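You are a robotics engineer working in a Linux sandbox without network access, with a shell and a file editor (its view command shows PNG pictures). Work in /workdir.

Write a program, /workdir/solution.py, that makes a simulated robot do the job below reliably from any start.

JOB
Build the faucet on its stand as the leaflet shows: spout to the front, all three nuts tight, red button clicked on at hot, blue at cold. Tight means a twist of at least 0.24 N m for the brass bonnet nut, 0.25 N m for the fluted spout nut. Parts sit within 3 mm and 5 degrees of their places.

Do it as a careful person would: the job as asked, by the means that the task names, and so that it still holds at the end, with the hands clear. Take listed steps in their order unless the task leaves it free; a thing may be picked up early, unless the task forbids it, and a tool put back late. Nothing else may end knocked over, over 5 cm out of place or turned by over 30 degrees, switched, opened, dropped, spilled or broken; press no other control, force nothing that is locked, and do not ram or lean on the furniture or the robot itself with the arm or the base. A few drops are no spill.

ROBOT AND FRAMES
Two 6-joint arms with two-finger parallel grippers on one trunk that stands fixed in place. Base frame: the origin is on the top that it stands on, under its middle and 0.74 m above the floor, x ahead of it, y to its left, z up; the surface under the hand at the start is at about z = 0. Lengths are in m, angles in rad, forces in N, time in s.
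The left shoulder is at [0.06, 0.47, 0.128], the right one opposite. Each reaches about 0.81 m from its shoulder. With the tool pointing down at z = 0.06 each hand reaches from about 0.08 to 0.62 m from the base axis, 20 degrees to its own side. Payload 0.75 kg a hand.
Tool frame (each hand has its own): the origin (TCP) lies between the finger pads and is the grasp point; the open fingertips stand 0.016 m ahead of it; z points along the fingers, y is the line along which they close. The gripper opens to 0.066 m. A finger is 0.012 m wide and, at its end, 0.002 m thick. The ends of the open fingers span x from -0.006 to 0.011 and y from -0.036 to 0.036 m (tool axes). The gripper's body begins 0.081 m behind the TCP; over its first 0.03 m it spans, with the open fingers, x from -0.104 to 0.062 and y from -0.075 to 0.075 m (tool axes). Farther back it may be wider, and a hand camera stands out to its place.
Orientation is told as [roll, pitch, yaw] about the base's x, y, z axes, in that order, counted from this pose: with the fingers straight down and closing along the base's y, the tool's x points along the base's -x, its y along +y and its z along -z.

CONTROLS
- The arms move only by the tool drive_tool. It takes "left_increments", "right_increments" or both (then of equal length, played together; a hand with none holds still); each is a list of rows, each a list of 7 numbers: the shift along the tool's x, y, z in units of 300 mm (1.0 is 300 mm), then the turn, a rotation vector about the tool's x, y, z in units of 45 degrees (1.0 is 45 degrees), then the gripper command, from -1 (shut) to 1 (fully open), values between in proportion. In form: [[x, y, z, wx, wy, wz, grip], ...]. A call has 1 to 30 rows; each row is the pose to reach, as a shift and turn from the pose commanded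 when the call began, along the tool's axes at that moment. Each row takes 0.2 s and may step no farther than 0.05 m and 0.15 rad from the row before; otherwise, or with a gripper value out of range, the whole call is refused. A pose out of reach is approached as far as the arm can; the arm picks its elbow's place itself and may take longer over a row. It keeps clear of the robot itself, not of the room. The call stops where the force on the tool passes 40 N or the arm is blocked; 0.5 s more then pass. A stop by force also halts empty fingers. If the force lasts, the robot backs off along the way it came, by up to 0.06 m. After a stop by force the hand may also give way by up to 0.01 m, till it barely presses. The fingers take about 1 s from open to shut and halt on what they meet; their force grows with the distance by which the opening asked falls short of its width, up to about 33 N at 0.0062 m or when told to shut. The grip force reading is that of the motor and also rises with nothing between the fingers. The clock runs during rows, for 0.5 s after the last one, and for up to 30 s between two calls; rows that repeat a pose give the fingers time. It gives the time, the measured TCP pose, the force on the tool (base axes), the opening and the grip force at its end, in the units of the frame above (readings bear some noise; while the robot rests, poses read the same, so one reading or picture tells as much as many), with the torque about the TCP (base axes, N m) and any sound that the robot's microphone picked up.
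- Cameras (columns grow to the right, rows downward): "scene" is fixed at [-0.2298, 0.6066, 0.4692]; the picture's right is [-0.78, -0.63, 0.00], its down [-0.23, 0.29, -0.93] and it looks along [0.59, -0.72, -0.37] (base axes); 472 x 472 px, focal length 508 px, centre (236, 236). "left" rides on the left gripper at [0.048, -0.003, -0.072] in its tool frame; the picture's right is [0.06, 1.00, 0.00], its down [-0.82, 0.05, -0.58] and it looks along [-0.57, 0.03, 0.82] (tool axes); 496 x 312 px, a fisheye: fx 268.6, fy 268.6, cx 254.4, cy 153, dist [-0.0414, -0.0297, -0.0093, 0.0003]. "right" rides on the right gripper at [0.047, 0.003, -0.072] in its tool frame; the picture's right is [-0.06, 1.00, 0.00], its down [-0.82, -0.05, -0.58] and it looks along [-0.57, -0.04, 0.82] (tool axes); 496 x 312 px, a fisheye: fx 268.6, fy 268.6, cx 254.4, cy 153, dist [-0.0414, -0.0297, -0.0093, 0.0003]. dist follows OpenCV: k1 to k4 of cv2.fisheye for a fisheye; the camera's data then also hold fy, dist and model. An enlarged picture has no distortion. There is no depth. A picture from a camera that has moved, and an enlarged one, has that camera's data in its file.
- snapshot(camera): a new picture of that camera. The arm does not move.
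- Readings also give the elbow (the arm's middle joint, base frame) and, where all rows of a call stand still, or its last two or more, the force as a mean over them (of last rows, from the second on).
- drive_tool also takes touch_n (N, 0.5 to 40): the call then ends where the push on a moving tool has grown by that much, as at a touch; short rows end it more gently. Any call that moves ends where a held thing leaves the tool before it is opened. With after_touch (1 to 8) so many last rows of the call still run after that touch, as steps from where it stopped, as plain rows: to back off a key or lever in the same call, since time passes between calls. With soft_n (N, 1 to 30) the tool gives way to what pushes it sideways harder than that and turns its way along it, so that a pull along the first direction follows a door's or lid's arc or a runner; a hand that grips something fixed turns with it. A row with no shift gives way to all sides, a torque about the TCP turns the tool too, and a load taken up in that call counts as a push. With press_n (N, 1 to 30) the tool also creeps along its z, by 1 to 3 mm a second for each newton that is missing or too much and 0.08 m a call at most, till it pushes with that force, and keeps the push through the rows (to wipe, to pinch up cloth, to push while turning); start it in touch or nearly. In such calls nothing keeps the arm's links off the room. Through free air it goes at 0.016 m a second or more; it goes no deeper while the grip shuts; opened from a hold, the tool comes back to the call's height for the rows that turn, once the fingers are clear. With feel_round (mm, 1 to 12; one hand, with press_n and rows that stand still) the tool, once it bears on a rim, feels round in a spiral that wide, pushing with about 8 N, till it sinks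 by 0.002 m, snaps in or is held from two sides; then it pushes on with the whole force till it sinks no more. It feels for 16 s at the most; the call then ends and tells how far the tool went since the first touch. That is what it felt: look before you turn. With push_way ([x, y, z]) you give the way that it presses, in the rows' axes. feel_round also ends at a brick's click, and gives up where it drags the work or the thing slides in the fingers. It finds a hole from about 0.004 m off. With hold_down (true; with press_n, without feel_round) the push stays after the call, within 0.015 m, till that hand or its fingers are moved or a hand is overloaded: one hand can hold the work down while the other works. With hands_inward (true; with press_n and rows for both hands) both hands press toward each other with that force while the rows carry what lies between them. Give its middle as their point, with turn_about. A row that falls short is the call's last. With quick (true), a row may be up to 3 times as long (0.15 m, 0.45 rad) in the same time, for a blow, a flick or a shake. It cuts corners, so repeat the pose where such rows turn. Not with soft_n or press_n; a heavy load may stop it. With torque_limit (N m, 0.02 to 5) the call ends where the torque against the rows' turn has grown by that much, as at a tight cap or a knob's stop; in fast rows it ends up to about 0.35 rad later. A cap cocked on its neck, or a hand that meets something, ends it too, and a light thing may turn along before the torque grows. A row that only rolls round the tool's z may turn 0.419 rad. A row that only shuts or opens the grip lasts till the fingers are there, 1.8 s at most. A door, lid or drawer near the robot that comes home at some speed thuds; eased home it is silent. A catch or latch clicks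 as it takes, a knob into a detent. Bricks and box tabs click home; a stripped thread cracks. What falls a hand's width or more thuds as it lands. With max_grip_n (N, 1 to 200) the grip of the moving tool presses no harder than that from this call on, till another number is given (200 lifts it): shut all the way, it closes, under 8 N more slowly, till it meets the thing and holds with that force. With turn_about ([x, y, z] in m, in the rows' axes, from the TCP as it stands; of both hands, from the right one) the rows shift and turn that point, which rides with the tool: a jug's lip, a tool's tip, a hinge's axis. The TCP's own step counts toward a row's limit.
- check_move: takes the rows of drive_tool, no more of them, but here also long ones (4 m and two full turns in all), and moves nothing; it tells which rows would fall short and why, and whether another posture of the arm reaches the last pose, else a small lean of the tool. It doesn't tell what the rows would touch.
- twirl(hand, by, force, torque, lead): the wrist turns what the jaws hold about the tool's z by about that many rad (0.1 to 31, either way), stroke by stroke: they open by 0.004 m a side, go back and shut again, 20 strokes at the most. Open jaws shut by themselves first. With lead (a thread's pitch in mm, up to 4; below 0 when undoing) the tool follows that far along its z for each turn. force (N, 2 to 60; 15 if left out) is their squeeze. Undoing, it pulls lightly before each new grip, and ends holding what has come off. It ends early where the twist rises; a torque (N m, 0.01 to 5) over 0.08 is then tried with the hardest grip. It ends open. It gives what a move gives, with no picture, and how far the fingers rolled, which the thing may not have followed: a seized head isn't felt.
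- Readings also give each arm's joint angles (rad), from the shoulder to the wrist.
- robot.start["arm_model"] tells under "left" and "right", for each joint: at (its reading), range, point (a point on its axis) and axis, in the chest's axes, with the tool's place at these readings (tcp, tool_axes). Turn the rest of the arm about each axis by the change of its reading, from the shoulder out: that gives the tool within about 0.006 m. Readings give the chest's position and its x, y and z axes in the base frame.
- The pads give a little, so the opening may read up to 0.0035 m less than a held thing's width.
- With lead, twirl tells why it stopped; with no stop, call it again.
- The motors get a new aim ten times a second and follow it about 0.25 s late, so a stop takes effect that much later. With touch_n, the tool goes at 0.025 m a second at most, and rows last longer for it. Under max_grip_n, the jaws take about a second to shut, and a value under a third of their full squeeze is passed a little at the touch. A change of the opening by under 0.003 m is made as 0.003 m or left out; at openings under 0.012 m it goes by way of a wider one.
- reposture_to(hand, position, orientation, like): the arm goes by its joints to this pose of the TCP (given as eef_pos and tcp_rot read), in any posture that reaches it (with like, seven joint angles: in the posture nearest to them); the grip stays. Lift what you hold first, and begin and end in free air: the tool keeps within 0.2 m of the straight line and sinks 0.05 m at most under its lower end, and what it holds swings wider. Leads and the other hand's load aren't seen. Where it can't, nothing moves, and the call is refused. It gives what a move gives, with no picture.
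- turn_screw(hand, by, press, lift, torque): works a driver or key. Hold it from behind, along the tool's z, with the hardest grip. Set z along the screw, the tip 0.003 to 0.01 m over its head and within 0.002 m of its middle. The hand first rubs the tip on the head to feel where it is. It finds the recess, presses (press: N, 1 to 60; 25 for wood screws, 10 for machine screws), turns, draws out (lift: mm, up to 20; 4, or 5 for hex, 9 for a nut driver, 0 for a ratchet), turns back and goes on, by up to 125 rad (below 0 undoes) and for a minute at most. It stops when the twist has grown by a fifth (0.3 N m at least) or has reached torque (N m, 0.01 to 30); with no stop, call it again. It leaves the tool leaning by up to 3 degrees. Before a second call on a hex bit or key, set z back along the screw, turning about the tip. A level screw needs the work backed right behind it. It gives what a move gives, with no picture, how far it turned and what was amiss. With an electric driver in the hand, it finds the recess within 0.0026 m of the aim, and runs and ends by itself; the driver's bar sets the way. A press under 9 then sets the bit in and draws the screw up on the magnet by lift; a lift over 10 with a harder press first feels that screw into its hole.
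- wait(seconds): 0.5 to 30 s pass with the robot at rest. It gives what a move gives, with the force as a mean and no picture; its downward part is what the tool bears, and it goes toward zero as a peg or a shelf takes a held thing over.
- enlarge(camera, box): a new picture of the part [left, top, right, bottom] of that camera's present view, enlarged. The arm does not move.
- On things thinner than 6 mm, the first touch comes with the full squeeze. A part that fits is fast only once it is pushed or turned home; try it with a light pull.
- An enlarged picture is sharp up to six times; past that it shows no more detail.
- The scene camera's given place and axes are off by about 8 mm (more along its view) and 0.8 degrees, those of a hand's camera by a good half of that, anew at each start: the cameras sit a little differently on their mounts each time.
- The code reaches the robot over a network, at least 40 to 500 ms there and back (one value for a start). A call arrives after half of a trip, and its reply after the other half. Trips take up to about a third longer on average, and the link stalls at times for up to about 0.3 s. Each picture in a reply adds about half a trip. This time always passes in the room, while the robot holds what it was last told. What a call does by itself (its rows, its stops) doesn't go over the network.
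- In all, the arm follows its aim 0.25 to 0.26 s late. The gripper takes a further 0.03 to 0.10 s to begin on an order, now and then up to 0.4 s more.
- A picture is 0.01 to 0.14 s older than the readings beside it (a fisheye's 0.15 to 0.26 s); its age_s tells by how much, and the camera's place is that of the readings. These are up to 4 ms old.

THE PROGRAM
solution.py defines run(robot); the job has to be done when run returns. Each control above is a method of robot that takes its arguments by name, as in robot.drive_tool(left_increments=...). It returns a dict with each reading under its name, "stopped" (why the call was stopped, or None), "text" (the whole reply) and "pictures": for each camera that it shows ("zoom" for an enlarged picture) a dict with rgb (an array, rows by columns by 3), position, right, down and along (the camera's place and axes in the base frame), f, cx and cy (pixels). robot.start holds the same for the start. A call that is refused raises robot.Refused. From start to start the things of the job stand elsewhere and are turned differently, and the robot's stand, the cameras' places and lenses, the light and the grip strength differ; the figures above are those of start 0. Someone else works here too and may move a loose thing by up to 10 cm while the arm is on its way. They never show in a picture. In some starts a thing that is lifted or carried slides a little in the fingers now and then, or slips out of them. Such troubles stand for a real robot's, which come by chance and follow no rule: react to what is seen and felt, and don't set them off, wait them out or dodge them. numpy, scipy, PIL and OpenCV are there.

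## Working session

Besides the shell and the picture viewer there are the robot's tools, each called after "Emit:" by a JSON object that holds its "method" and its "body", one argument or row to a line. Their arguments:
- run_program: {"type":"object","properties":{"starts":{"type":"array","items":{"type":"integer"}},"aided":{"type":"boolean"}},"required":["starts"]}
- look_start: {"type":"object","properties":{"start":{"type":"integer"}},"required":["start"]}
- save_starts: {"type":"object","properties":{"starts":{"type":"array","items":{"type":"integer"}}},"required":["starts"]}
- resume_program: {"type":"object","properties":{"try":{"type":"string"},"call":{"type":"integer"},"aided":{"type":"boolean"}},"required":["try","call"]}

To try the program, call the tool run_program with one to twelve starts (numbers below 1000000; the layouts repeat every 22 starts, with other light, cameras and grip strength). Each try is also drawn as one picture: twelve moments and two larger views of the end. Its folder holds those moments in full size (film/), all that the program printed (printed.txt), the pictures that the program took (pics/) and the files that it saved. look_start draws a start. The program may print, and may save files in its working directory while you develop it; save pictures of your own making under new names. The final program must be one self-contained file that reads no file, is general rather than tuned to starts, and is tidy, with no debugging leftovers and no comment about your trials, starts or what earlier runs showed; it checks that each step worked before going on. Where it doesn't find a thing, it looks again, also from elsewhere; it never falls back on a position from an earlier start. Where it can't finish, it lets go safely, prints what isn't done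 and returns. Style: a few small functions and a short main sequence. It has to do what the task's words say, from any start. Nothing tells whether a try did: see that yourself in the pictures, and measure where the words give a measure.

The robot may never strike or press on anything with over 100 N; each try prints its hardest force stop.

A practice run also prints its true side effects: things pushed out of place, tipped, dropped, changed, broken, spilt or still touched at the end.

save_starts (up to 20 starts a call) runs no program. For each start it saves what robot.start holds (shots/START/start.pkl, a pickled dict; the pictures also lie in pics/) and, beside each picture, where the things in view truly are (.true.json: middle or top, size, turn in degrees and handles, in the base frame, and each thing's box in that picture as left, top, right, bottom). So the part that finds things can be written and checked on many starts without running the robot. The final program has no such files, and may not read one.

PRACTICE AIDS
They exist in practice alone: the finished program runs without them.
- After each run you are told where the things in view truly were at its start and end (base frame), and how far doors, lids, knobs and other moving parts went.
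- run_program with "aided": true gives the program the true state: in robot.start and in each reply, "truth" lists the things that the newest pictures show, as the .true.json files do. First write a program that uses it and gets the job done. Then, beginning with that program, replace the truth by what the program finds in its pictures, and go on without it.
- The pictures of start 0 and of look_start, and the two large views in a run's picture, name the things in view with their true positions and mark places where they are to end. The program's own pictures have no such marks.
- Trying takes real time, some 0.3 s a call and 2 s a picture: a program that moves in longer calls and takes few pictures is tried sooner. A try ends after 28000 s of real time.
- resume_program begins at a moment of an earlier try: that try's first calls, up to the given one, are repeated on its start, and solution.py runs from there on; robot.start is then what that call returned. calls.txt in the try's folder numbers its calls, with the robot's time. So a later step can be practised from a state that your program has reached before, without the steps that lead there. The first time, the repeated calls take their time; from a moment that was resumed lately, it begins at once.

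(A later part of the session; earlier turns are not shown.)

```bash
cd /workdir; cat src/e_*.py src/f_*.py
```

```text
# ---------------------------------------------------------------- the bench

CELL = 2 * MM
XS, YS = np.arange(-0.26, 0.3, CELL), np.arange(-0.52, 0.52, CELL)
X, Y = np.meshgrid(XS, YS, indexing='ij')
ON_BOARD, ON_STAND = ((x0 < X) & (X < x1) & (y0 < Y) & (Y < y1) for x0, x1, y0, y1 in (BOARD, STAND))
FLOOR = np.where(ON_STAND, STAND_TOP, ON_BOARD * BOARD_TOP)
KERBS = cv2.dilate(FLOOR, np.ones((3, 3), np.uint8))
LEAFLET = np.maximum(X - BOARD[1] - 3 * MM, 0) * 1.75 * (abs(Y) < 0.27)
POSTS = np.vstack([shape.cloud + [0, y, STAND_TOP] for shape, y in ((SIDE_POST, HOT), (MIDDLE_POST, MIDDLE), (SIDE_POST, COLD))])
BARE = [((-52, 38, -60), (-26, 65, 25)), ((-9, -12, -50), (10, 12, 30))]


def cells(points):
    return tuple(np.clip(((points[..., k] - ticks[0]) / CELL + 0.5).astype(int), 0, len(ticks) - 1) for k, ticks in enumerate((XS, YS)))


def swollen(image, radius):
    size = 2 * round(radius / CELL) + 1
    return cv2.dilate(image.astype(np.float32), cv2.getStructuringElement(cv2.MORPH_ELLIPSE, (size, size)))


def relief(points):
    """A height map of points."""
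    heights = np.zeros(X.shape)
    np.maximum.at(heights, cells(points), points[:, 2])
    return cv2.morphologyEx(heights, cv2.MORPH_CLOSE, np.ones((3, 3), np.uint8))


def tones(view):
    """The picture's colours against that of the board."""
    rgb, shown = overhead(view, XS, YS, BOARD_TOP)
    wood = rgb[shown & ON_BOARD & (swollen(ON_STAND, 20 * MM) == 0)] + 5
    warmth = wood[:, 0] / wood[:, 2]
    ratio = (cv2.GaussianBlur(view.rgb, None, 0.7) + 5) / (np.median(wood[warmth >= np.percentile(warmth, 25)], 0) if len(wood) else 150)
    return (np.log(ratio) @ [[100, 0, 0], [-100, -100, 100], [0, 100, 0]]).astype(np.float32)


def coloured(tone, colour):
    return np.any([cv2.inRange(tone, low, high) for low, high in colour], 0)


class Survey:
    """Several wide views of the bench, searched together."""

    def __init__(self, views):
        self.views, self.tones = views, [tones(view) for view in views]
        self.near = [np.hypot(X - view.eye[0], Y - view.eye[1]) < 0.34 for view in views]

    def gathered(self, images, heights):
        """For each cell: the sum of the views' images at that height over it, and how many views show it."""
        total = np.zeros((*X.shape, 2))
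        for view, near, image in zip(self.views, self.near, images):
            pixels = view.pixels(np.c_[X[near], Y[near], heights[near]])
            x, y = np.clip(pixels + 0.5, 0, np.array(image.shape[::-1]) - 1).astype(int).T
            total[near] += np.c_[image[y, x], np.ones(len(x))] * view.clear[y, x, None]
        return total[..., 0], total[..., 1]

    def candidates(self, kind, rests, free):
        """The likeliest ways for the kind to rest, each with the cells where the colours allow it."""
        images, shares, options = [coloured(tone, kind.colour) for tone in self.tones], {}, []
        for rest in rests:
            share = 0
            for x, y, z in np.round(placed(rest, kind.spots * MM) / [CELL, CELL, 4 * MM]).astype(int):
                if z not in shares:
                    votes, voters = self.gathered(images, FLOOR + z * 4 * MM)
                    votes = (votes / (voters + 0.3)).astype(np.float32)
                    shares[z] = free * (votes - cv2.blur(votes, (45, 45)) / 3)
                share = share + np.roll(shares[z], (-x, -y), (0, 1)) / len(kind.spots)
            options.append(((share * free).max(), rest, np.flatnonzero(free & (share > 0.3))))
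        return [(rest, chosen) for _, rest, chosen in sorted(options, key=lambda option: -option[0])[:60] if len(chosen)]

    def clarity(self, shape, rest, feet):
        """How clearly the views show the shape's outline, for each of these places of its foot."""
        total, axes = np.zeros((2, len(feet))), rest[:3, :3]
        tiles = np.floor(feet[:, :2] / 0.07) @ [1, 100]
        for tile in np.unique(tiles):
            chosen = np.flatnonzero(tiles == tile)
            middle = feet[chosen].mean(0)
            for view, near in zip(self.views, self.near):
                if near[cells(middle)] and view.shows(view.pixels(feet[chosen] + 10 * MM * UP)).any():
                    points, along = rough_outline(shape, tuple(np.round(5 * unit(view.eye - middle) @ axes)))
                    total[:, chosen] += view.agreement(points @ axes.T, along @ axes.T, feet[chosen], 1.2 * MM)
        return total[0] / (total[1] + 0.5)

    def find(self, kind, rests, count, free):
        """Up to count parts of a kind; the cells that they take up are struck from free."""
        sightings, parts = [], []
        for rest, chosen in self.candidates(kind, rests, free & ~(ON_STAND & (len(rests) > 100))):
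            feet = np.c_[X.flat[chosen], Y.flat[chosen], FLOOR.flat[chosen]] + rest[:3, 3]
            clarity = self.clarity(kind.shape, rest, feet)
            sightings += [(clarity[k], pose(feet[k], rest[:3, :3])) for k in np.flatnonzero(clarity > kind.clarity)]
        for clarity, place in sorted(sightings, key=lambda sighting: -sighting[0]):
            if len(parts) <= count and free[cells(placed(place, kind.spots * MM))].all():  #D
                log('   found', kind.name, '%.2f' % clarity, brief(place), 'SPARE' if len(parts) == count else '')  #D
                if len(parts) == count: break  #D
            if len(parts) < count and free[cells(placed(place, kind.spots * MM))].all():
                parts.append(Part(kind, settled(kind.shape, place)))
                free &= ~footprint(parts[-1], 4 * MM)
        return parts

    def clutter(self):
        """A height map of all that shows on the board, such as holders, and of bulky things beside it."""
        edges, voters = self.gathered([np.hypot(*view.grain(1.0)[..., :2].T).T for view in self.views], FLOOR + 8 * MM)
        low = cv2.medianBlur((edges > 0.3 * (voters + 1)).astype(np.uint8), 3) > 0
        low &= swollen(~ON_BOARD | ON_STAND, 8 * MM) == 0
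        heights = (BOARD_TOP + 16 * MM) * (swollen(swollen(low, 4 * MM) == 0, 8 * MM) == 0)
        bare, solid = [coloured(tone, BARE) for tone in self.tones], ~ON_BOARD & (LEAFLET == 0)
        for height in (40 * MM, 60 * MM, 80 * MM):
            votes, voters = self.gathered(bare, np.full(X.shape, height))
            solid &= (votes == 0) & (voters > 1)
            heights[swollen(swollen(~solid, 14 * MM) == 0, 14 * MM) > 0] = height
        return heights


def settled(shape, place):
    """The pose that a part takes where it lies across the edge of the board."""
    points = placed(place, shape.cloud)
    floor = FLOOR[cells(points)]
    if np.ptp(floor) != BOARD_TOP:
        return place
    levers = np.c_[np.ones(len(points)), points[:, :2] - place[:2, 3]]
    rise, along_x, along_y = linprog(levers.mean(0), -levers, points[:, 2] - floor, bounds=(None, None)).x
    return nudged(place, np.array([0, 0, rise, along_y, -along_x, 0])) if np.hypot(along_x, along_y) > 0.05 else place


def footprint(part, margin):
    """The cells that a part covers, with its holes and a margin."""
    covered = cv2.morphologyEx(relief(part.cloud() + UP), cv2.MORPH_CLOSE, cv2.getStructuringElement(cv2.MORPH_ELLIPSE, (17, 17)))
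    return swollen(covered, margin) > 0


class Room:
    """Tells how far points keep from a height map."""

    def __init__(self, heights):
        self.layers = np.array([-swollen(-heights, 2 * MM), *(swollen(heights, margin * MM) for margin in range(0, 13, 2))])

    def clearance(self, points):
        """In mm, up to 12; -2 where they graze it and -4 where they hit it."""
        return 2 * (self.layers[(slice(None), *cells(points))] < points[:, 2]).all(1).sum() - 4

    def lift(self, points):
        """How far the points must rise to pass over everything near them."""
        return (self.layers[-1][cells(points)] - points[:, 2]).max()


class Bench:
    """The two hands, and what they know of the things on the bench."""

    def __init__(self, robot):
        self.hands = Hand(robot, 'right'), Hand(robot, 'left')
        self.loose, self.fitted, self.clutter = [], [], np.zeros(X.shape)
        self.busy = None

    def heights(self, without=None):
        clouds = [part.cloud() for part in self.loose + self.fitted if part is not without]
        return np.maximum.reduce([FLOOR, LEAFLET, relief(np.vstack([POSTS, *clouds]))])

    def top(self, place):
        """The height of a post with what is on it."""
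        return self.heights()[np.hypot(X - place[0, 3], Y - place[1, 3]) < 15 * MM].max()

    def rooms(self, part):
        """What surely, and what may be in the way of the fingers that handle a part."""
        heights = self.heights(without=part) * (swollen(relief(POSTS), 10 * MM) == 0)
        return Room(heights), Room(np.maximum(heights, self.clutter * ~footprint(part, 6 * MM)))

    def nearest_hand(self, place):
        return min(self.hands, key=lambda hand: np.linalg.norm(place[:3, 3] - hand.shoulder))

    def park(self):
        if self.busy:
            self.travel(self.busy, pose([-0.05, 0.39 * self.busy.outward, 0.26], pointing(-0.5 * self.busy.outward)))
        self.busy = None

    def travel(self, hand, goal):
        """Takes a hand to a pose, over whatever lies between and with the other hand out of the way."""
        if self.busy is not hand:
            self.park()
        self.busy, origin, goal = hand, hand.tool, hand.within_reach(goal)
        end, stretch = hand.angles_for(goal), gap(origin, goal)[:3]
        if end is None:
            raise Trouble('a place is out of reach')
        room = Room(np.maximum(np.maximum(self.heights(), self.clutter), 85 * MM))
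        body = np.vstack([gripper(hand.opening), *([hand.load.cloud()] if hand.load else [])])
        shares = np.linspace(0, 1, 2 + int(max(np.linalg.norm(stretch) / 0.025, abs(end - hand.angles).max() / 0.1)))
        way = [pose(origin[:3, 3] + share * stretch, hand.true_forward(hand.angles + share * (end - hand.angles))[0][:3, :3])
               for share in shares]
        lifts = np.array([max(room.lift(placed(tool, body)), 0) + 12 * MM for tool in way])
        lifts = (lifts - abs(shares[:, None] - shares) * np.linalg.norm(stretch[:2])).max(1)
        way = [*map(raised, way, lifts), *(raised(goal, height * MM) for height in (12, 8, 5, 2.5, 0))]
        hand.move(*map(hand.within_reach, way))

    def look_from(self, hand, x, y, z, inward, lean=0):
        """A located view from the hand's own side of the bench, or None."""
        hand.opening = OPEN
        self.travel(hand, pose([x, y * hand.outward, z], pointing(-inward * hand.outward, lean)))
        return hand.locate()


# ---------------------------------------------------------------- getting to know the bench

def find_stand(bench):
    right, left = bench.hands
    left.move(pose([0.22, 0.33, 0.27], pointing(-0.5)))
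    for x, y, yaw in ((0.33, -0.15, 0), (0.25, -0.1, 0), (0.3, -0.2, 0.5), (0.3, -0.05, -0.5)):
        right.move(pose([x, y, 0.28], pointing(yaw)))
        kit = find_kit(right.picture([20, 0, 490, 200]))
        if kit is not None:
            right.kit = left.kit = kit
            return
    raise Trouble('the stand is nowhere to be seen')


def calibrate(bench):
    """Lets each hand learn its errors from the kit, and where its fingertips are."""
    base = np.zeros(4)
    for hand in bench.hands:
        hand.errors[14:18], sightings = base, []
        views = [bench.look_from(hand, 0, *where) for where in ((0.2, 0.22, 0), (0.2, 0.22, 0.7), (0.28, 0.2, 1.5), (0.2, 0.17, 0.3, 0.35))]
        for where in ((0.28, 0.14, 0.5), (0.25, 0.16, -0.5), (0.25, 0.14, 1, 0.3), (0.22, 0.14, 0), (0.3, 0.17, 0.2)):
            if sum(share > 0.75 for share, _ in sightings) < 2:
                views.append(bench.look_from(hand, 0, *where))
                sightings.append(hand.find_fingertips())
        share, hand.seat = max(sightings, key=lambda sighting: sighting[0])
        if share < 0.5 or sum(view is not None for view in views) < 3:
            raise Trouble(f'the {hand.side} hand cannot find its bearings')
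        base = hand.errors[14:18]


VIEWPOINTS = ((0, 0.17, 0, 0), (0.03, 0.17, 1.2, 0.2), (0.02, 0.27, 1.57, 0), (0.02, 0.38, 1.57, 0), (0.08, 0.28, 0, 0.1),
              (-0.02, 0.27, -0.3, 0), (-0.12, 0.24, 0, 0))


def survey(bench, wanted):
    """Finds the parts that are still to be fitted; it looks again from elsewhere while the wanted kind is missing."""
    views = []
    for back, out in ((0, 0), (-0.07, -0.06), (0.03, 0.06)):
        for hand in sorted(bench.hands, key=lambda hand: hand is not bench.busy):
            views += [bench.look_from(hand, x + back, y + out, 0.19, inward, lean) for x, y, inward, lean in VIEWPOINTS]
        for view in filter(None, views[-14:]): keep(view, 'wide')  #D
        seen, bench.loose = Survey([view for view in views if view]), []
        free = (LEAFLET == 0) & (swollen(relief(POSTS), 2 * MM) == 0)
        for kind in KINDS:
            missing = kind.count - sum(part.kind is kind for part in bench.fitted)
            for rests in (kind.rests, kind.falls):
                parts = seen.find(kind, rests, missing, free) if missing and rests else []
                bench.loose += parts
                missing -= len(parts)
        bench.clutter = seen.clutter()
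        if any(part.kind is wanted for part in bench.loose):
            return
    raise Trouble(f'no {wanted.name} is to be seen')


# ---------------------------------------------------------------- planning

GRAZING = 100
STEEP = (45, -45, 52, -52, 60, -60, 67, -67, 80, -80, 90, -90)


@dataclass
class Carry:
    """A way to take a part to a goal; hold is the tool's pose in the part's frame."""
    hand: Hand
    part: Part
    grip: Grip
    hold: np.ndarray
    goal: np.ndarray


def effort(hand, tool, above, opening, rooms):
    """How awkward it is for a hand to come down by so much to a pose; infinite where it cannot."""
    arm = hand.arm(raised(tool, above))
    stretch = np.linalg.norm(arm)
    if stretch > 0.592 or np.hypot(*arm[:2]) < 0.17:
        return np.inf
    points = np.vstack([placed(tool, gripper(opening)), placed(raised(tool, above / 2), gripper(OPEN))])
    sure, likely = (room.clearance(points) for room in rooms)
    roll, lean = wrapped(bearing(-tool[:, 0]) - bearing(arm)), np.pi - tilt(tool)
    costs = np.array([(12 - sure) / 4, (12 - likely) / 8, max(stretch - 0.56, 0) / 0.015, roll / 1.3])
    return costs @ costs + lean / 0.12 + GRAZING * (sure < 0) if sure > -4 else np.inf


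def holds(part, grip):
    """Each way for the fingers to take the part where it lies, with how far the floor keeps them up."""
    for pitch in STEEP if tilt(part.place) > 1 else grip.pitches:
        for spin in grip.spins:
            tool = part.place @ grip.tool(spin, pitch)
            tips = placed(tool, gripper(grip.approach * MM)[:30])
            lift = max((KERBS[cells(tips)] + 0.8 * MM - tips[:, 2]).max(), 0)
            if abs(tool[2, 1]) < 0.25 and lift < 7 * MM:
                yield invert(part.place) @ raised(tool, lift), lift


def plan(bench, part, grip, goals, above, least=np.inf):
    """The least awkward way to bring a part down by so much to one of the goals (each with a cost), or None."""
    rooms = bench.rooms(part)
    takes = [(effort(hand, part.place @ hold, 55 * MM, grip.approach * MM, rooms) + lift / (2 * MM), hand, hold)
             for hold, lift in holds(part, grip) for hand in bench.hands]
    best = None
    for take, hand, hold in sorted(takes, key=lambda option: option[0]):
        for extra, goal in goals:
            if take + extra >= least:
                break
            total = take + extra + effort(hand, raised(goal @ hold, 4 * MM), above, grip.release * MM, rooms)
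            if total < least and all(hand.angles_for(place @ hold) is not None for place in (part.place, goal)):
                least, best = total, Carry(hand, part, grip, hold, goal)
    if best: log('  plan', part.kind.name, best.hand.side, '%.1f' % least, brieft(part.place @ best.hold), '->', brieft(best.goal @ best.hold))  #D
    return best


def come_over(bench, part, grip):
    """Brings the handiest hand over a part on its post; gives that hand and its pose in the part's frame."""
    rooms = bench.rooms(part)
    options = [(effort(hand, part.place @ hold, 25 * MM, grip.approach * MM, rooms)
                + (np.linalg.norm(gap(hand.tool, part.place @ hold)[3:]) if hand is bench.busy else 4), hand, hold)
               for hold, _ in holds(part, grip) for hand in bench.hands]
    _, hand, hold = min(options, key=lambda option: option[0])
    tool, hand.opening = part.place @ hold, OPEN * 0.6
    bench.travel(hand, raised(tool, max(bench.top(part.place) + 26 * MM - tool[2, 3], 25 * MM)))
    hand.locate()
    hand.jaws(grip.approach * MM)
    hand.move(hand.within_reach(raised(tool, hand.above(tool) - 5 * MM)), pace=2 * MM)
    return hand, hold


def free_places(bench, part, seat):
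    """Where a part can be laid down, each place with what it costs to take it to its seat from there."""
    taken = (np.maximum(bench.heights(), bench.clutter) > FLOOR) | ON_STAND
    barred = (swollen(taken, 22 * MM) > 0) | (swollen(FLOOR, 12 * MM) + swollen(-FLOOR, 12 * MM) > 0)
    kind, hand, rooms, places = part.kind, bench.nearest_hand(seat), bench.rooms(part), []
    ways, tools = rests(range(0, 360, 30), kind.droop, kind.droop / 3), [kind.grip.tool(spin, 0) for spin in kind.grip.spins[::3] + kind.grip.spins[-1:]]
    if tilt(part.place) > 1:
        ways, tools = (kind.rests + kind.falls)[1::4], [kind.grip.tool(0, 52), kind.grip.tool(180, -52)]
    for spot in lattice(0.3, 0.015, BACK, LEFT):
        if -0.18 < spot[0] < 0.15 and not barred[cells(spot)]:
            cost = None
            for rest in ways:
                goal = raised(pose(spot), FLOOR[cells(spot)]) @ rest
                if not barred[cells(placed(goal, kind.shape.cloud[::15]))].any():
                    if cost is None or not kind.shape.round or tilt(rest) > 1:
                        cost = min(effort(hand, raised(goal @ tool, 4 * MM), 55 * MM, kind.grip.approach * MM, rooms) for tool in tools)
                    places.append((cost + np.linalg.norm(gap(goal, seat)[:2]) / 0.04, goal))
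    return sorted(places, key=lambda place: place[0])
```

```bash
cd /workdir; cat src/g_*.py src/h_*.py dev.py
```

```text
# ---------------------------------------------------------------- taking and laying down

def sight(hand, part, place, shifts, swing):
    """A part's pose and how clearly it shows, from a close look; it may be shifted, and its far end swung round."""
    shape = part.kind.shape
    view = hand.close_up(placed(place, shape.cloud))
    turns = np.zeros((1, 3)) if shape.round and tilt(place) < 1 else lattice(swing / shape.size, MM / shape.size, UP)
    found, clarity = match(view, shape, place, shifts, turns)
    tag = ('held ' if hand.load else 'pre ' if shifts[:, 0].any() else 'set ') + part.kind.name  #D
    log('  ', tag, keep_fit(view, tag, shape, found), brief(found), 'moved', mm(gap(place, found)), 'c %.2f' % clarity, truth(hand.robot, tag, found))  #D
    return found, clarity / part.kind.clarity


def see_load(hand):
    """Looks how the part sits in the fingers; tells whether it shows there."""
    place, clarity = sight(hand, hand.load, hand.tool @ hand.load.place, lattice(3 * MM, 0.5 * MM, BACK, LEFT), 6 * MM)
    hand.load.place = invert(hand.tool) @ place
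    return clarity > 0.6


def in_fingers(hand):
    """Whether the load is still held: a firm grip tells by its width, a light one only by sight."""
    return see_load(hand) if hand.grip.shut else hand.holding()


def check_grip(hand):
    if not in_fingers(hand):
        raise Trouble(f'the {hand.load.kind.name} is not in the fingers')


def take_hold(hand, part, grip, hold):
    """Brings the open fingers down round a part and grips it; beside a thin part they first feel for the floor."""
    tool = part.place @ hold
    hand.settle(tool, (0.5 if grip.shut else 1.5) * MM)
    if part.cloud()[:, 2].max() < FLOOR[cells(part.place[:3, 3])] + 5 * MM:
        sink(hand, tool, 4)
        hand.follow([hand.angles], 0)
    log('   reach', mm(gap(tool, hand.tool)), hand.force)  #D
    if hand.above(tool) > 2.5 * MM:
        raise Trouble(f'something keeps the fingers from the {part.kind.name}')
    hand.jaws(grip.shut * MM)
    log('   shut', mm(gap(tool, hand.tool))[:3], 'w %.1f' % (hand.width / MM), 'f', hand.reply[hand.side + '_grasp_force'])  #D
    hand.grip, hand.load = grip, Part(part.kind, invert(hand.tool) @ part.place)
    hand.load.place[1, 3] = invert(hold)[1, 3]
    if not grip.shut:
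        check_grip(hand)


def lift(bench, hand, part, grip, hold):
    """Looks at a part closely, grips and raises it; tells whether it came along."""
    hand.opening, hand.load, tool = OPEN, None, part.place @ hold
    above = min(part.cloud()[:, 2].max() - tool[2, 3] + 30 * MM, 55 * MM)
    bench.travel(hand, raised(tool, above))
    hand.locate()
    part.place, clarity = sight(hand, part, part.place, lattice(6 * MM, 0.5 * MM, BACK, LEFT), 6 * MM)
    if clarity < 0.6:
        raise Trouble(f'the {part.kind.name} is not where it was')
    hand.jaws(grip.approach * MM)
    hand.move(raised(part.place @ hold, above - 8 * MM), pace=3 * MM)
    take_hold(hand, part, grip, hold)
    hand.rise(15 * MM, pace=MM)
    log('   lifted w %.1f' % (hand.width / MM))  #D
    hand.rise(25 * MM)
    return in_fingers(hand)


def pick_up(bench, carry):
    """Takes a part up. A soft ring keeps round only under the lightest touch: it is tried from three sides, then more closely."""
    part = carry.part
    for attempt in range(6 if carry.grip.shut else 1):
        if lift(bench, carry.hand, part, replace(carry.grip, shut=carry.grip.shut - 0.8 * (attempt > 2)), carry.hold):
            return bench.loose.remove(part)
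        part.place = part.place @ upright(0, 0, 0, 10 * DEGREE)
    raise Trouble(f'the {part.kind.name} does not come along')


def let_go(hand):
    """Opens the fingers and draws them up; returns the part."""
    part, hand.load = Part(hand.load.kind, hand.tool @ hand.load.place), None
    hand.follow([hand.angles], 0)
    hand.jaws(hand.grip.release * MM)
    hand.rise(20 * MM)
    return part


def lay_down(bench, hand, goal):
    tool = goal @ invert(hand.load.place)
    bench.travel(hand, raised(tool, 12 * MM))
    sink(hand, tool, 4)
    check_grip(hand)
    part = let_go(hand)
    log('   laid', brief(part.place))  #D
    part.place = pose([*part.place[:2, 3], goal[2, 3]], goal[:3, :3])
    bench.loose.append(part)
    return part


def free_hand(bench):
    """After a mishap: lays down what the hand still holds, else opens it, and draws it up."""
    hand = bench.busy
    if hand.load and hand.holding():
        part, hold = Part(hand.load.kind, hand.tool @ hand.load.place), invert(hand.load.place)
        rooms, places = bench.rooms(part), free_places(bench, part, part.place)[:400]
        _, goal = min(places, key=lambda place: place[0] + effort(hand, raised(place[1] @ hold, 4 * MM), 30 * MM, hand.grip.release * MM, rooms))
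        hand.rise(np.clip(bench.top(part.place) + 5 * MM - part.place[2, 3], 5 * MM, 90 * MM))
        lay_down(bench, hand, goal)
    elif hand.load:
        let_go(hand)
    else:
        hand.jaws(min(hand.width + 8 * MM, OPEN))
        hand.rise(30 * MM)


# ---------------------------------------------------------------- fitting by touch

TIGHT = 0.45  # N m at the wrist's motor: what the nuts need, the joint's friction and a margin


def sink(hand, aim, most):
    """Lowers the hand to just past aim, or until a push of most newtons moves it no farther."""
    push, snaps, step = 0, hand.snaps, 3 * MM
    trace = []  #D
    while push <= most and hand.above(aim) > -2 * MM and hand.snaps == snaps:
        height = hand.above(aim)
        angles = hand.path([raised(aim, height - step)], 1)[-1]
        order = angles + hand.lead(angles, hand.downward(), push)
        if not hand.send([(hand.order + order) / 2, order]):
            hand.check_stop()
            break
        sunk = height - hand.above(aim)
        trace.append('%.1f/%.0f' % (hand.above(aim) / MM, hand.force[2]))  #D
        push = max(0, push + 4 * (sunk < step / 2) - 2 * (sunk > 1.5 * step))
        if hand.force[2] > 32 and sunk < 0.6 * MM:
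            break
    log('   sink', most, ' '.join(trace if len(trace) < 9 else trace[:3] + ['..'] + trace[-5:]), mm(gap(aim, hand.tool))[:2], hand.force[:2])  #D


def wiggle(hand, aim, radius):
    """Presses lightly and feels round in a circle, with a slight twist."""
    centre = raised(aim, hand.above(aim) - MM)
    steps = [size * radius * np.array([np.cos(angle), np.sin(angle), 0, 0, 0, 10 * np.sin(2 * angle)])
             for angle, size in zip(np.arange(12) * np.pi / 4, [0.5, *[1] * 9, 0.5, 0])]
    if not hand.follow(hand.path([nudged(centre, step) for step in steps], 1), 5, hand.downward()):
        hand.check_stop()
    log('   wiggle %.1f' % (radius / MM), mm(gap(aim, hand.tool))[:3])  #D


def lower(hand, aim, push, slack):
    """Brings the held part down its post until the hand is at aim or within slack of it, feeling for the way where it is held up."""
    sink(hand, aim, 4)
    level, tries = hand.above(aim), 0
    while hand.above(aim) > (1.5 * MM if tries < 2 else slack):
        if tries == 4:
            raise Trouble(f'the {hand.load.kind.name} does not go on')
        tries += 1
        wiggle(hand, aim, (0.2 + tries) * MM)
        sink(hand, aim, push)
        if hand.above(aim) < level - 4 * MM:
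            level, tries = hand.above(aim), 1


def press_on(bench, part, push, below, spin):
    """Presses on a part's face until it gives no more; tells how far it stands above its place, down to so far below."""
    hand, hold = come_over(bench, part, replace(part.kind.face, spins=(spin, spin + 180)))
    aim = part.place @ hold
    peek(hand, part)  #D
    hand.settle(raised(aim, hand.above(aim)), 0.7 * MM)
    sink(hand, raised(aim, -below), push)
    if hand.above(aim) > 2 * MM:
        peek(hand, part)  #D
        wiggle(hand, aim, 1.2 * MM)
        peek(hand, part)  #D
        sink(hand, raised(aim, -below), push)
    proud = hand.above(aim)
    hand.follow([hand.angles], 0)
    hand.opening = part.kind.face.release * MM
    hand.rise(15 * MM)
    log('   proud %.1f' % (proud / MM))  #D
    return proud


def screw_stroke(hand, rows):
    """Turns the held nut clockwise by two thirds of a turn, pressing lightly; tells whether it got tight on the way."""
    clockwise = -np.sign(hand.true_forward(hand.angles)[1][5, 5]) * np.eye(6)[5]
    order = hand.angles + hand.lead(hand.angles, hand.downward(), 2) * (clockwise == 0)
    for stretch in np.linspace(0, 240 * DEGREE, rows + 1)[1:].reshape(-1, 30):
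        if not hand.send([order + clockwise * angle for angle in stretch], torque_limit=0.12):
            break
    else:
        log('   stroke', brieft(hand.tool), 'w %.1f Mz %.2f' % (hand.width / MM, hand.twist), hand.force)  #D
        return False
    order[5] = hand.angles[5]
    for _ in range(12):
        order = order + clockwise * 3 * DEGREE
        if not hand.send([order] * 2):
            raise Trouble('a nut jams')
        log('    creep', brieft(hand.tool), 'lag %.2f Mz %.2f w %.1f' % ((order - hand.angles) @ clockwise * STIFFNESS[5], hand.twist, hand.width / MM))  #D
        if hand.twist > TIGHT:
            return True
    return False


def tighten(bench, part, seat):
    """Screws a nut down to the height seat, stroke by stroke."""
    hand, grip = bench.nearest_hand(part.place), part.kind.grip
    first = bearing(hand.arm(part.place)) + 135 * DEGREE
    position, flat = [*part.place[:2, 3], seat + grip.tool(0, 0)[2, 3] + 3 * MM], bearing(part.place[:, 0])
    hand.opening = grip.release * MM
    for stroke in range(12):
        tool = pose(position, pointing(first + wrapped(flat - first, 60 * DEGREE)))
        if stroke == 0:
            bench.travel(hand, raised(tool, 45 * MM))
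            hand.locate()
        else:
            hand.follow([np.r_[hand.angles[:5], hand.angles_for(tool)[5]]], 0, quick=True)
        hand.move(tool, pace=5 * MM)
        hand.jaws(0)
        if not -3 < hand.width / MM - grip.width < 7:
            raise Trouble(f'the fingers missed the {part.kind.name}')
        tight, flat = screw_stroke(hand, 30 if stroke < 4 else 60), bearing(-hand.tool[:, 0])
        hand.follow([hand.angles], 0)
        hand.jaws(grip.release * MM)
        part.place = upright(*position[:2], seat if tight else part.place[2, 3], flat)
        if tight:
            return hand.rise(20 * MM)
    raise Trouble(f'the {part.kind.name} does not get tight')


def square_up(bench, part, yaws):
    """Looks how a part is turned on its post, and turns it until it is near one of the yaws."""
    for _ in range(4):
        hand = bench.nearest_hand(part.place)
        hand.opening, middle = OPEN, part.cloud().mean(0)
        bench.travel(hand, upright(*middle[:2], 0.19 + part.kind.shape.size / 5, bearing(hand.arm(part.place))) @ pose([-0.03, 0, 0], pointing(0)))
        hand.locate()
        place, clarity = sight(hand, part, part.place, lattice(MM, 0.5 * MM, UP), 0.2 * part.kind.shape.size)
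        if clarity < 0.6:
            raise Trouble(f'the {part.kind.name} does not show on its post')
        part.place = upright(*part.place[:3, 3], bearing(place[:, 0]))
        error = min((wrapped(bearing(place[:, 0]) - yaw * DEGREE) for yaw in yaws), key=abs)
        if abs(error) < min(3 * DEGREE, 3 * MM / part.kind.shape.size):
            return
        hand, hold = come_over(bench, part, part.kind.lever)
        take_hold(hand, part, part.kind.lever, hold)
        aim = goal = part.place @ upright(0, 0, 0, -error) @ invert(hand.load.place)
        for _ in range(4):
            hand.move(aim, pace=2 * MM, press=0)
            aim = nudged(aim, 0.8 * gap(hand.tool, goal) * [1, 1, 0, 0, 0, 1])
            log('    swing', mm(gap(goal, hand.tool)), hand.force)  #D
        part.place = upright(*part.place[:3, 3], bearing(let_go(hand).place[:, 0]))
    raise Trouble(f'the {part.kind.name} cannot be set straight')


# ---------------------------------------------------------------- the leaflet's steps

@dataclass(frozen=True)
class Step:
    """A part goes on the post at y. Its foot is carried down to stop, or within slack of it, and pushed (N) to its seat;
    a nut is then screwed down by its thread (mm)."""
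    kind: Kind
    y: float
    stop: float
    slack: float
    seat: float
    push: float = 4
    thread: float = 0
    yaws: tuple = tuple(range(0, 360, 15))

    def place(self, height, yaw=0):
        return upright(0, self.y, height * MM, yaw * DEGREE)


STEPS = (Step(deck_plate, MIDDLE, 42.5, 8, 42.5, yaws=(0, 180)),
         *(Step(cartridge, y, 58, 6, 52, push=32) for y in (COLD, HOT)),
         *(Step(gasket, y, 86, 15, 78.6, push=32) for y in (HOT, COLD)),
         *(Step(bonnet_nut, y, 70, 8, 70, thread=7) for y in (COLD, HOT)),
         Step(diverter, MIDDLE, 97, 8, 92),
         Step(seal_ring, MIDDLE, 117.5, 4, 56),
         Step(spout, MIDDLE, 60, 8, 60, yaws=(180,)),
         Step(seal_ring, MIDDLE, 117.5, 4, 102),
         Step(spout_nut, MIDDLE, 112.3, 4, 112.3, thread=6.3),
         *(Step(dome, y, 56, 8, 56) for y in (COLD, HOT)),
         *(Step(handle, y, 94, 8, 94, push=12, yaws=(0, 90, 180, 270)) for y in (HOT, COLD)),
         Step(red_button, HOT, 115.3, 3.5, 114, push=32),
         Step(blue_button, COLD, 115.3, 3.5, 114, push=32))


def headroom(bench, step):
    """How far above its stop a part has to come in over the post."""
    return bench.top(step.place(0)) + (9 - step.stop) * MM


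def fetch(bench, step):
    """Takes up a part for the step, by way of a free place where one grip or one hand will not do."""
    if not any(part.kind is step.kind for part in bench.loose):
        survey(bench, step.kind)
    kind, seat = step.kind, step.place(step.seat)
    part = min((part for part in bench.loose if part.kind is kind), key=lambda part: np.linalg.norm(gap(part.place, seat)[:2]))
    goals = [(0, step.place(step.stop, yaw)) for yaw in step.yaws]
    askew = not kind.droop and 0.05 < tilt(part.place) < 1
    carry = None if askew else plan(bench, part, kind.grip, goals, headroom(bench, step), GRAZING)
    if carry is None:
        relay = plan(bench, part, kind.carry or kind.grip, free_places(bench, part, seat), 30 * MM)
        if relay:
            pick_up(bench, relay)
            carry = plan(bench, lay_down(bench, relay.hand, relay.goal), kind.grip, goals, headroom(bench, step))
    if carry is None:
        raise Trouble(f'the {kind.name} cannot be reached')
    pick_up(bench, carry)
    return carry


def put_on(bench, carry, step):
    """Sets the held part on its post; returns it as it was let go."""
    hand, above = carry.hand, headroom(bench, step)
    bench.travel(hand, raised(carry.goal, above) @ invert(hand.load.place))
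    hand.locate()
    check_grip(hand)
    see_load(hand)
    aim = carry.goal @ invert(hand.load.place)
    hand.move(raised(aim, above - 5 * MM), pace=2 * MM)
    if hand.grip.shut:
        hand.settle(raised(aim, 6 * MM), 0.5 * MM)
    log('   over', mm(gap(aim, hand.tool)), 'headroom %.0f' % (above / MM))  #D
    lower(hand, aim, step.push, step.slack * MM)
    return let_go(hand)


def sits(bench, part, step):
    """Presses a part home; tells whether it is on its post at all."""
    for spin in (0, 90, 45, 135):
        proud = press_on(bench, part, step.push, step.thread * MM, spin) / MM
        if proud < 2:
            return proud > -1.9 - step.thread
    raise Trouble(f'the {part.kind.name} does not go home')


def do_step(bench, step):
    """Fits one part; after a mishap it frees the hand, finds out where the part has got to, and goes on from there."""
    part, near_post = Part(step.kind, step.place(step.seat, step.yaws[0])), False
    for attempt in range(7):
        try:
            if attempt:
                free_hand(bench)
            if not (near_post and sits(bench, part, step)):
                bench.loose, near_post = [] if attempt else bench.loose, False
                carry, near_post = fetch(bench, step), True
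                left = put_on(bench, carry, step).place
                part.place = step.place(step.seat, bearing(left[:, 0]) / DEGREE)
                if (step.stop > step.seat or abs(left[2, 3] - part.place[2, 3]) > 1.5 * MM) and not sits(bench, part, step):
                    raise Trouble(f'the {part.kind.name} is not on its post')
            if step.thread:
                tighten(bench, part, (step.seat - step.thread) * MM)
            bench.fitted.append(part)
            return
        except Trouble as trouble:
            print(f'{trouble}; trying again')
            log('  TROUBLE', trouble)  #D
    raise Trouble(f'the {step.kind.name} could not be fitted')


def set_straight(bench, kind):
    for part, step in zip(bench.fitted, STEPS):
        if part.kind is kind:
            square_up(bench, part, step.yaws)


def run(robot):
    robot = Spy(robot)  #D
    bench = Bench(robot)
    find_stand(bench)
    calibrate(bench)
    for step in STEPS:
        checkpoint(bench, step)  #D
        do_step(bench, step)
        set_straight(bench, {spout_nut: spout, handle: handle}.get(step.kind))
    bench.park()


# ---- development aids
import pickle, time, os, resource
np.set_printoptions(precision=2, suppress=True, linewidth=200)
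_LOG = open('dev.log', 'w') if __name__ != 'lib' else None
def log(*a):
    print(*a, file=_LOG, flush=True)
_N = [0]
def keep(view, tag, **kw):
    _N[0] += 1
    name = 'k%03d_%s' % (_N[0], tag.replace(' ', ''))
    cv2.imwrite(name + '.png', view.rgb[..., ::-1].astype(np.uint8))
    pickle.dump(dict(f=view.f, centre=view.centre, camera=view.camera, clear=np.packbits(view.clear), **kw), open(name + '.pkl', 'wb'))
    return name
def mm(step):
    return np.r_[step[:3] * 1000, np.degrees(step[3:])].round(1)
def brief(p):
    return '(%.1f %.1f %.1f y%.0f t%.1f)' % (*p[:3, 3] * 1000, np.degrees(bearing(p[:, 0] if p[2, 2] > 0.5 else p[:, 2])), np.degrees(tilt(p)))
def brieft(p):
    return '(%.1f %.1f %.1f h%.0f l%.0f)' % (*p[:3, 3] * 1000, np.degrees(bearing(-p[:, 0])), 180 - np.degrees(tilt(p)))

class Spy:
    """Counts calls, logs texts."""
    def __init__(self, robot, n=0):
        self._r, self.n, self.start, self.Refused, self.truth, self.x0 = robot, n, robot.start, robot.Refused, robot.start.get('truth'), None
    def __getattr__(self, name):
        f = getattr(self._r, name)
        def call(**kw):
            r = f(**kw); self.n += 1
            if r.get('truth'): self.truth = r['truth']
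            extra = [l for l in r['text'].split('\n') if not l.startswith(('time', 'left_', 'right_', 'chest', 'truth', 'stops so far', 'left joints allow', 'right joints allow')) and name != 'enlarge']
            if extra: log('   #%d %s:' % (self.n, name), ' | '.join(extra)[:400])
            return r
        return call
def draw(view, shape, place):
    cam = invert(place) @ view.camera
    px = view.pixels(shape.outline(cam[:3, 3])[0], cam)
    im = np.ascontiguousarray(view.rgb.astype(np.uint8)[..., ::-1])
    for p in px[view.shows(px)]: cv2.circle(im, tuple(int(t) for t in np.round(p * 8)), 8, (0, 255, 0), -1, cv2.LINE_AA, 3)
    return im
def keep_fit(view, tag, shape, place, **kw):
    name = keep(view, tag, place=place, **kw); cv2.imwrite('o' + name[1:] + '.jpg', draw(view, shape, place)[::-1, ::-1]); return name[:4]

_NAMES = {'deck plate': 'plate', 'seal ring': 'seal ring', 'red button': 'red', 'blue button': 'blue', 'spout': 'swing', 'spout nut': 'spout nut', 'bonnet nut': 'bonnet'}
def truth(robot, tag, place):
    """The true pose of the nearest such thing, relative to place."""
    if not getattr(robot, 'truth', None): return ''
    name = tag.split(' ', 1)[1]
    things = robot.truth['things'] if isinstance(robot.truth, dict) else robot.truth
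    for t in things:
        if 'plate' in t['name'] and robot.x0 is None: robot.x0 = 0.289 if t['centre'][0] < 0.46 else 0.389
    if robot.x0 is None: return ''
    c = [t for t in things if _NAMES.get(name, name) in t['name']]
    if not c: return 'TRUE none'
    k = next(k for k in KINDS if k.name == name)
    mid = placed(place, (k.shape.cloud.min(0) + k.shape.cloud.max(0)) / 2)
    t = min(c, key=lambda t: np.linalg.norm(np.array(t['centre']) - [robot.x0, -0.08, 0] - mid))
    return 'TRUE d%s z%.0f y%.0f t%.0f' % (((np.array(t['centre']) - [robot.x0, -0.08, 0] - mid) * 1000).round(1), t['foot_top_z'][0] * 1000, t['yaw'] + 90, t['tilt'])

def checkpoint(bench, step):
    i = next(i for i, s in enumerate(STEPS) if s is step); robot = bench.hands[0].robot
    log('== STEP %d %s y=%.0f call %d t=%.0f %s cpu %.0f rss %.0f' % (i, step.kind.name, step.y * 1000, robot.n, max(h.reply['time'] for h in bench.hands), time.strftime('%H:%M:%S'), time.process_time(), resource.getrusage(0).ru_maxrss / 1024))
    parts = lambda ps: [(p.kind.name, p.place) for p in ps]
    hands = [{k: ({a: b for a, b in v.items() if a != 'pictures'} if k == 'reply' else v) for k, v in h.__dict__.items() if k not in ('robot', 'chain', 'grip')} for h in bench.hands]
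    pickle.dump(dict(hands=hands, chains=[h.chain.__dict__ for h in bench.hands], loose=parts(bench.loose), fitted=parts(bench.fitted), clutter=bench.clutter.astype(np.float16), busy=bench.busy and bench.busy.side, n=robot.n, x0=robot.x0), open('cp%02d.pkl' % i, 'wb'))

def restore(robot, path):
    d = pickle.load(open(path, 'rb')); robot = Spy(robot, d['n']); robot.x0 = d['x0']
    bench = Bench.__new__(Bench); hands = []
    for hd, cd in zip(d['hands'], d['chains']):
        h = Hand.__new__(Hand); h.__dict__.update(hd); h.grip = None; h.robot = robot; h.chain = Chain.__new__(Chain); h.chain.__dict__.update(cd); hands.append(h)
    kinds = {k.name: k for k in KINDS}
    bench.hands, bench.clutter = tuple(hands), d['clutter'].astype(float)
    bench.loose, bench.fitted = ([Part(kinds[n], p) for n, p in d[key]] for key in ('loose', 'fitted'))
    bench.busy = next((h for h in hands if h.side == d['busy']), None)
    return bench

_TRACE = open('trace.log', 'w') if __name__ != 'lib' else None
_RAW = open('raw.pkl', 'wb') if __name__ != 'lib' else None
def trace_call(h, batch):
    t = h.tool
    print('#%d %s rows %d' % (h.robot.n, h.side[0], len(batch)), brieft(t), 'F', h.force.round(0), 'w %.1f/%.1f' % (h.width / MM, h.opening / MM), 'lag', ((batch[-1] - h.angles) * 1000).round(0), 'bias', (h.bias * 1000).round(0), 'dq', ((h.angles - getattr(h, '_q', h.angles)) * 1000).round(0), file=_TRACE, flush=True)
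    pickle.dump(dict(n=h.robot.n, side=h.side, before=getattr(h, '_q', h.angles), order0=h.order, batch=np.array(batch), angles=h.angles, force=h.force, bias=h.bias, load=h.load and h.load.kind.name, stopped=h.reply['stopped']), _RAW); _RAW.flush()
    h._q = h.angles

def resume(path, first, last):
    def run(robot):
        bench = restore(robot, '/workdir/runs/%s/cp%02d.pkl' % (path, first))
        for step in STEPS[first:last + 1]:
            checkpoint(bench, step); do_step(bench, step)
            set_straight(bench, {spout_nut: spout, handle: handle}.get(step.kind))
        bench.park()
    return run

# surveys of parallel tries take turns, to keep within this machine's memory
import fcntl, ctypes
_init, _clutter = Survey.__init__, Survey.clutter
def _locked_init(self, views):
    self._lock = open('/tmp/survey%d.lock' % (os.getpid() % 2), 'w'); fcntl.flock(self._lock, fcntl.LOCK_EX); _init(self, views)
def _locked_clutter(self):
    out = _clutter(self)
    for v in self.views: v.grains.clear()
    self.tones = None; ctypes.CDLL('libc.so.6').malloc_trim(0); self._lock.close()
    return out
Survey.__init__, Survey.clutter = _locked_init, _locked_clutter

OFFSET, PEEK = np.zeros(6), False
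def true_of(robot, name, near):
    things = robot.truth['things'] if isinstance(robot.truth, dict) else robot.truth
    c = [t for t in things if name in t['name']]
    if not c: return None
    t = min(c, key=lambda t: np.linalg.norm(np.array(t['centre']) - [robot.x0, -0.08, 0] - near))
    return ((np.array(t['centre']) - [robot.x0, -0.08, 0] - near * [1, 1, 0]) * 1000).round(1), 'yaw', t['yaw'], 'tilt', t['tilt']
def peek(hand, part):
    if not PEEK or not hand.robot.truth or part.kind is not seal_ring: return
    at = part.place[:3, 3] * [1, 1, 0] + 0.115 * UP
    log('   peek', keep(hand.close_up(at + RING.cloud, 8 * MM), 'peek')[:4], true_of(hand.robot, 'ring', at), brieft(hand.tool))
```

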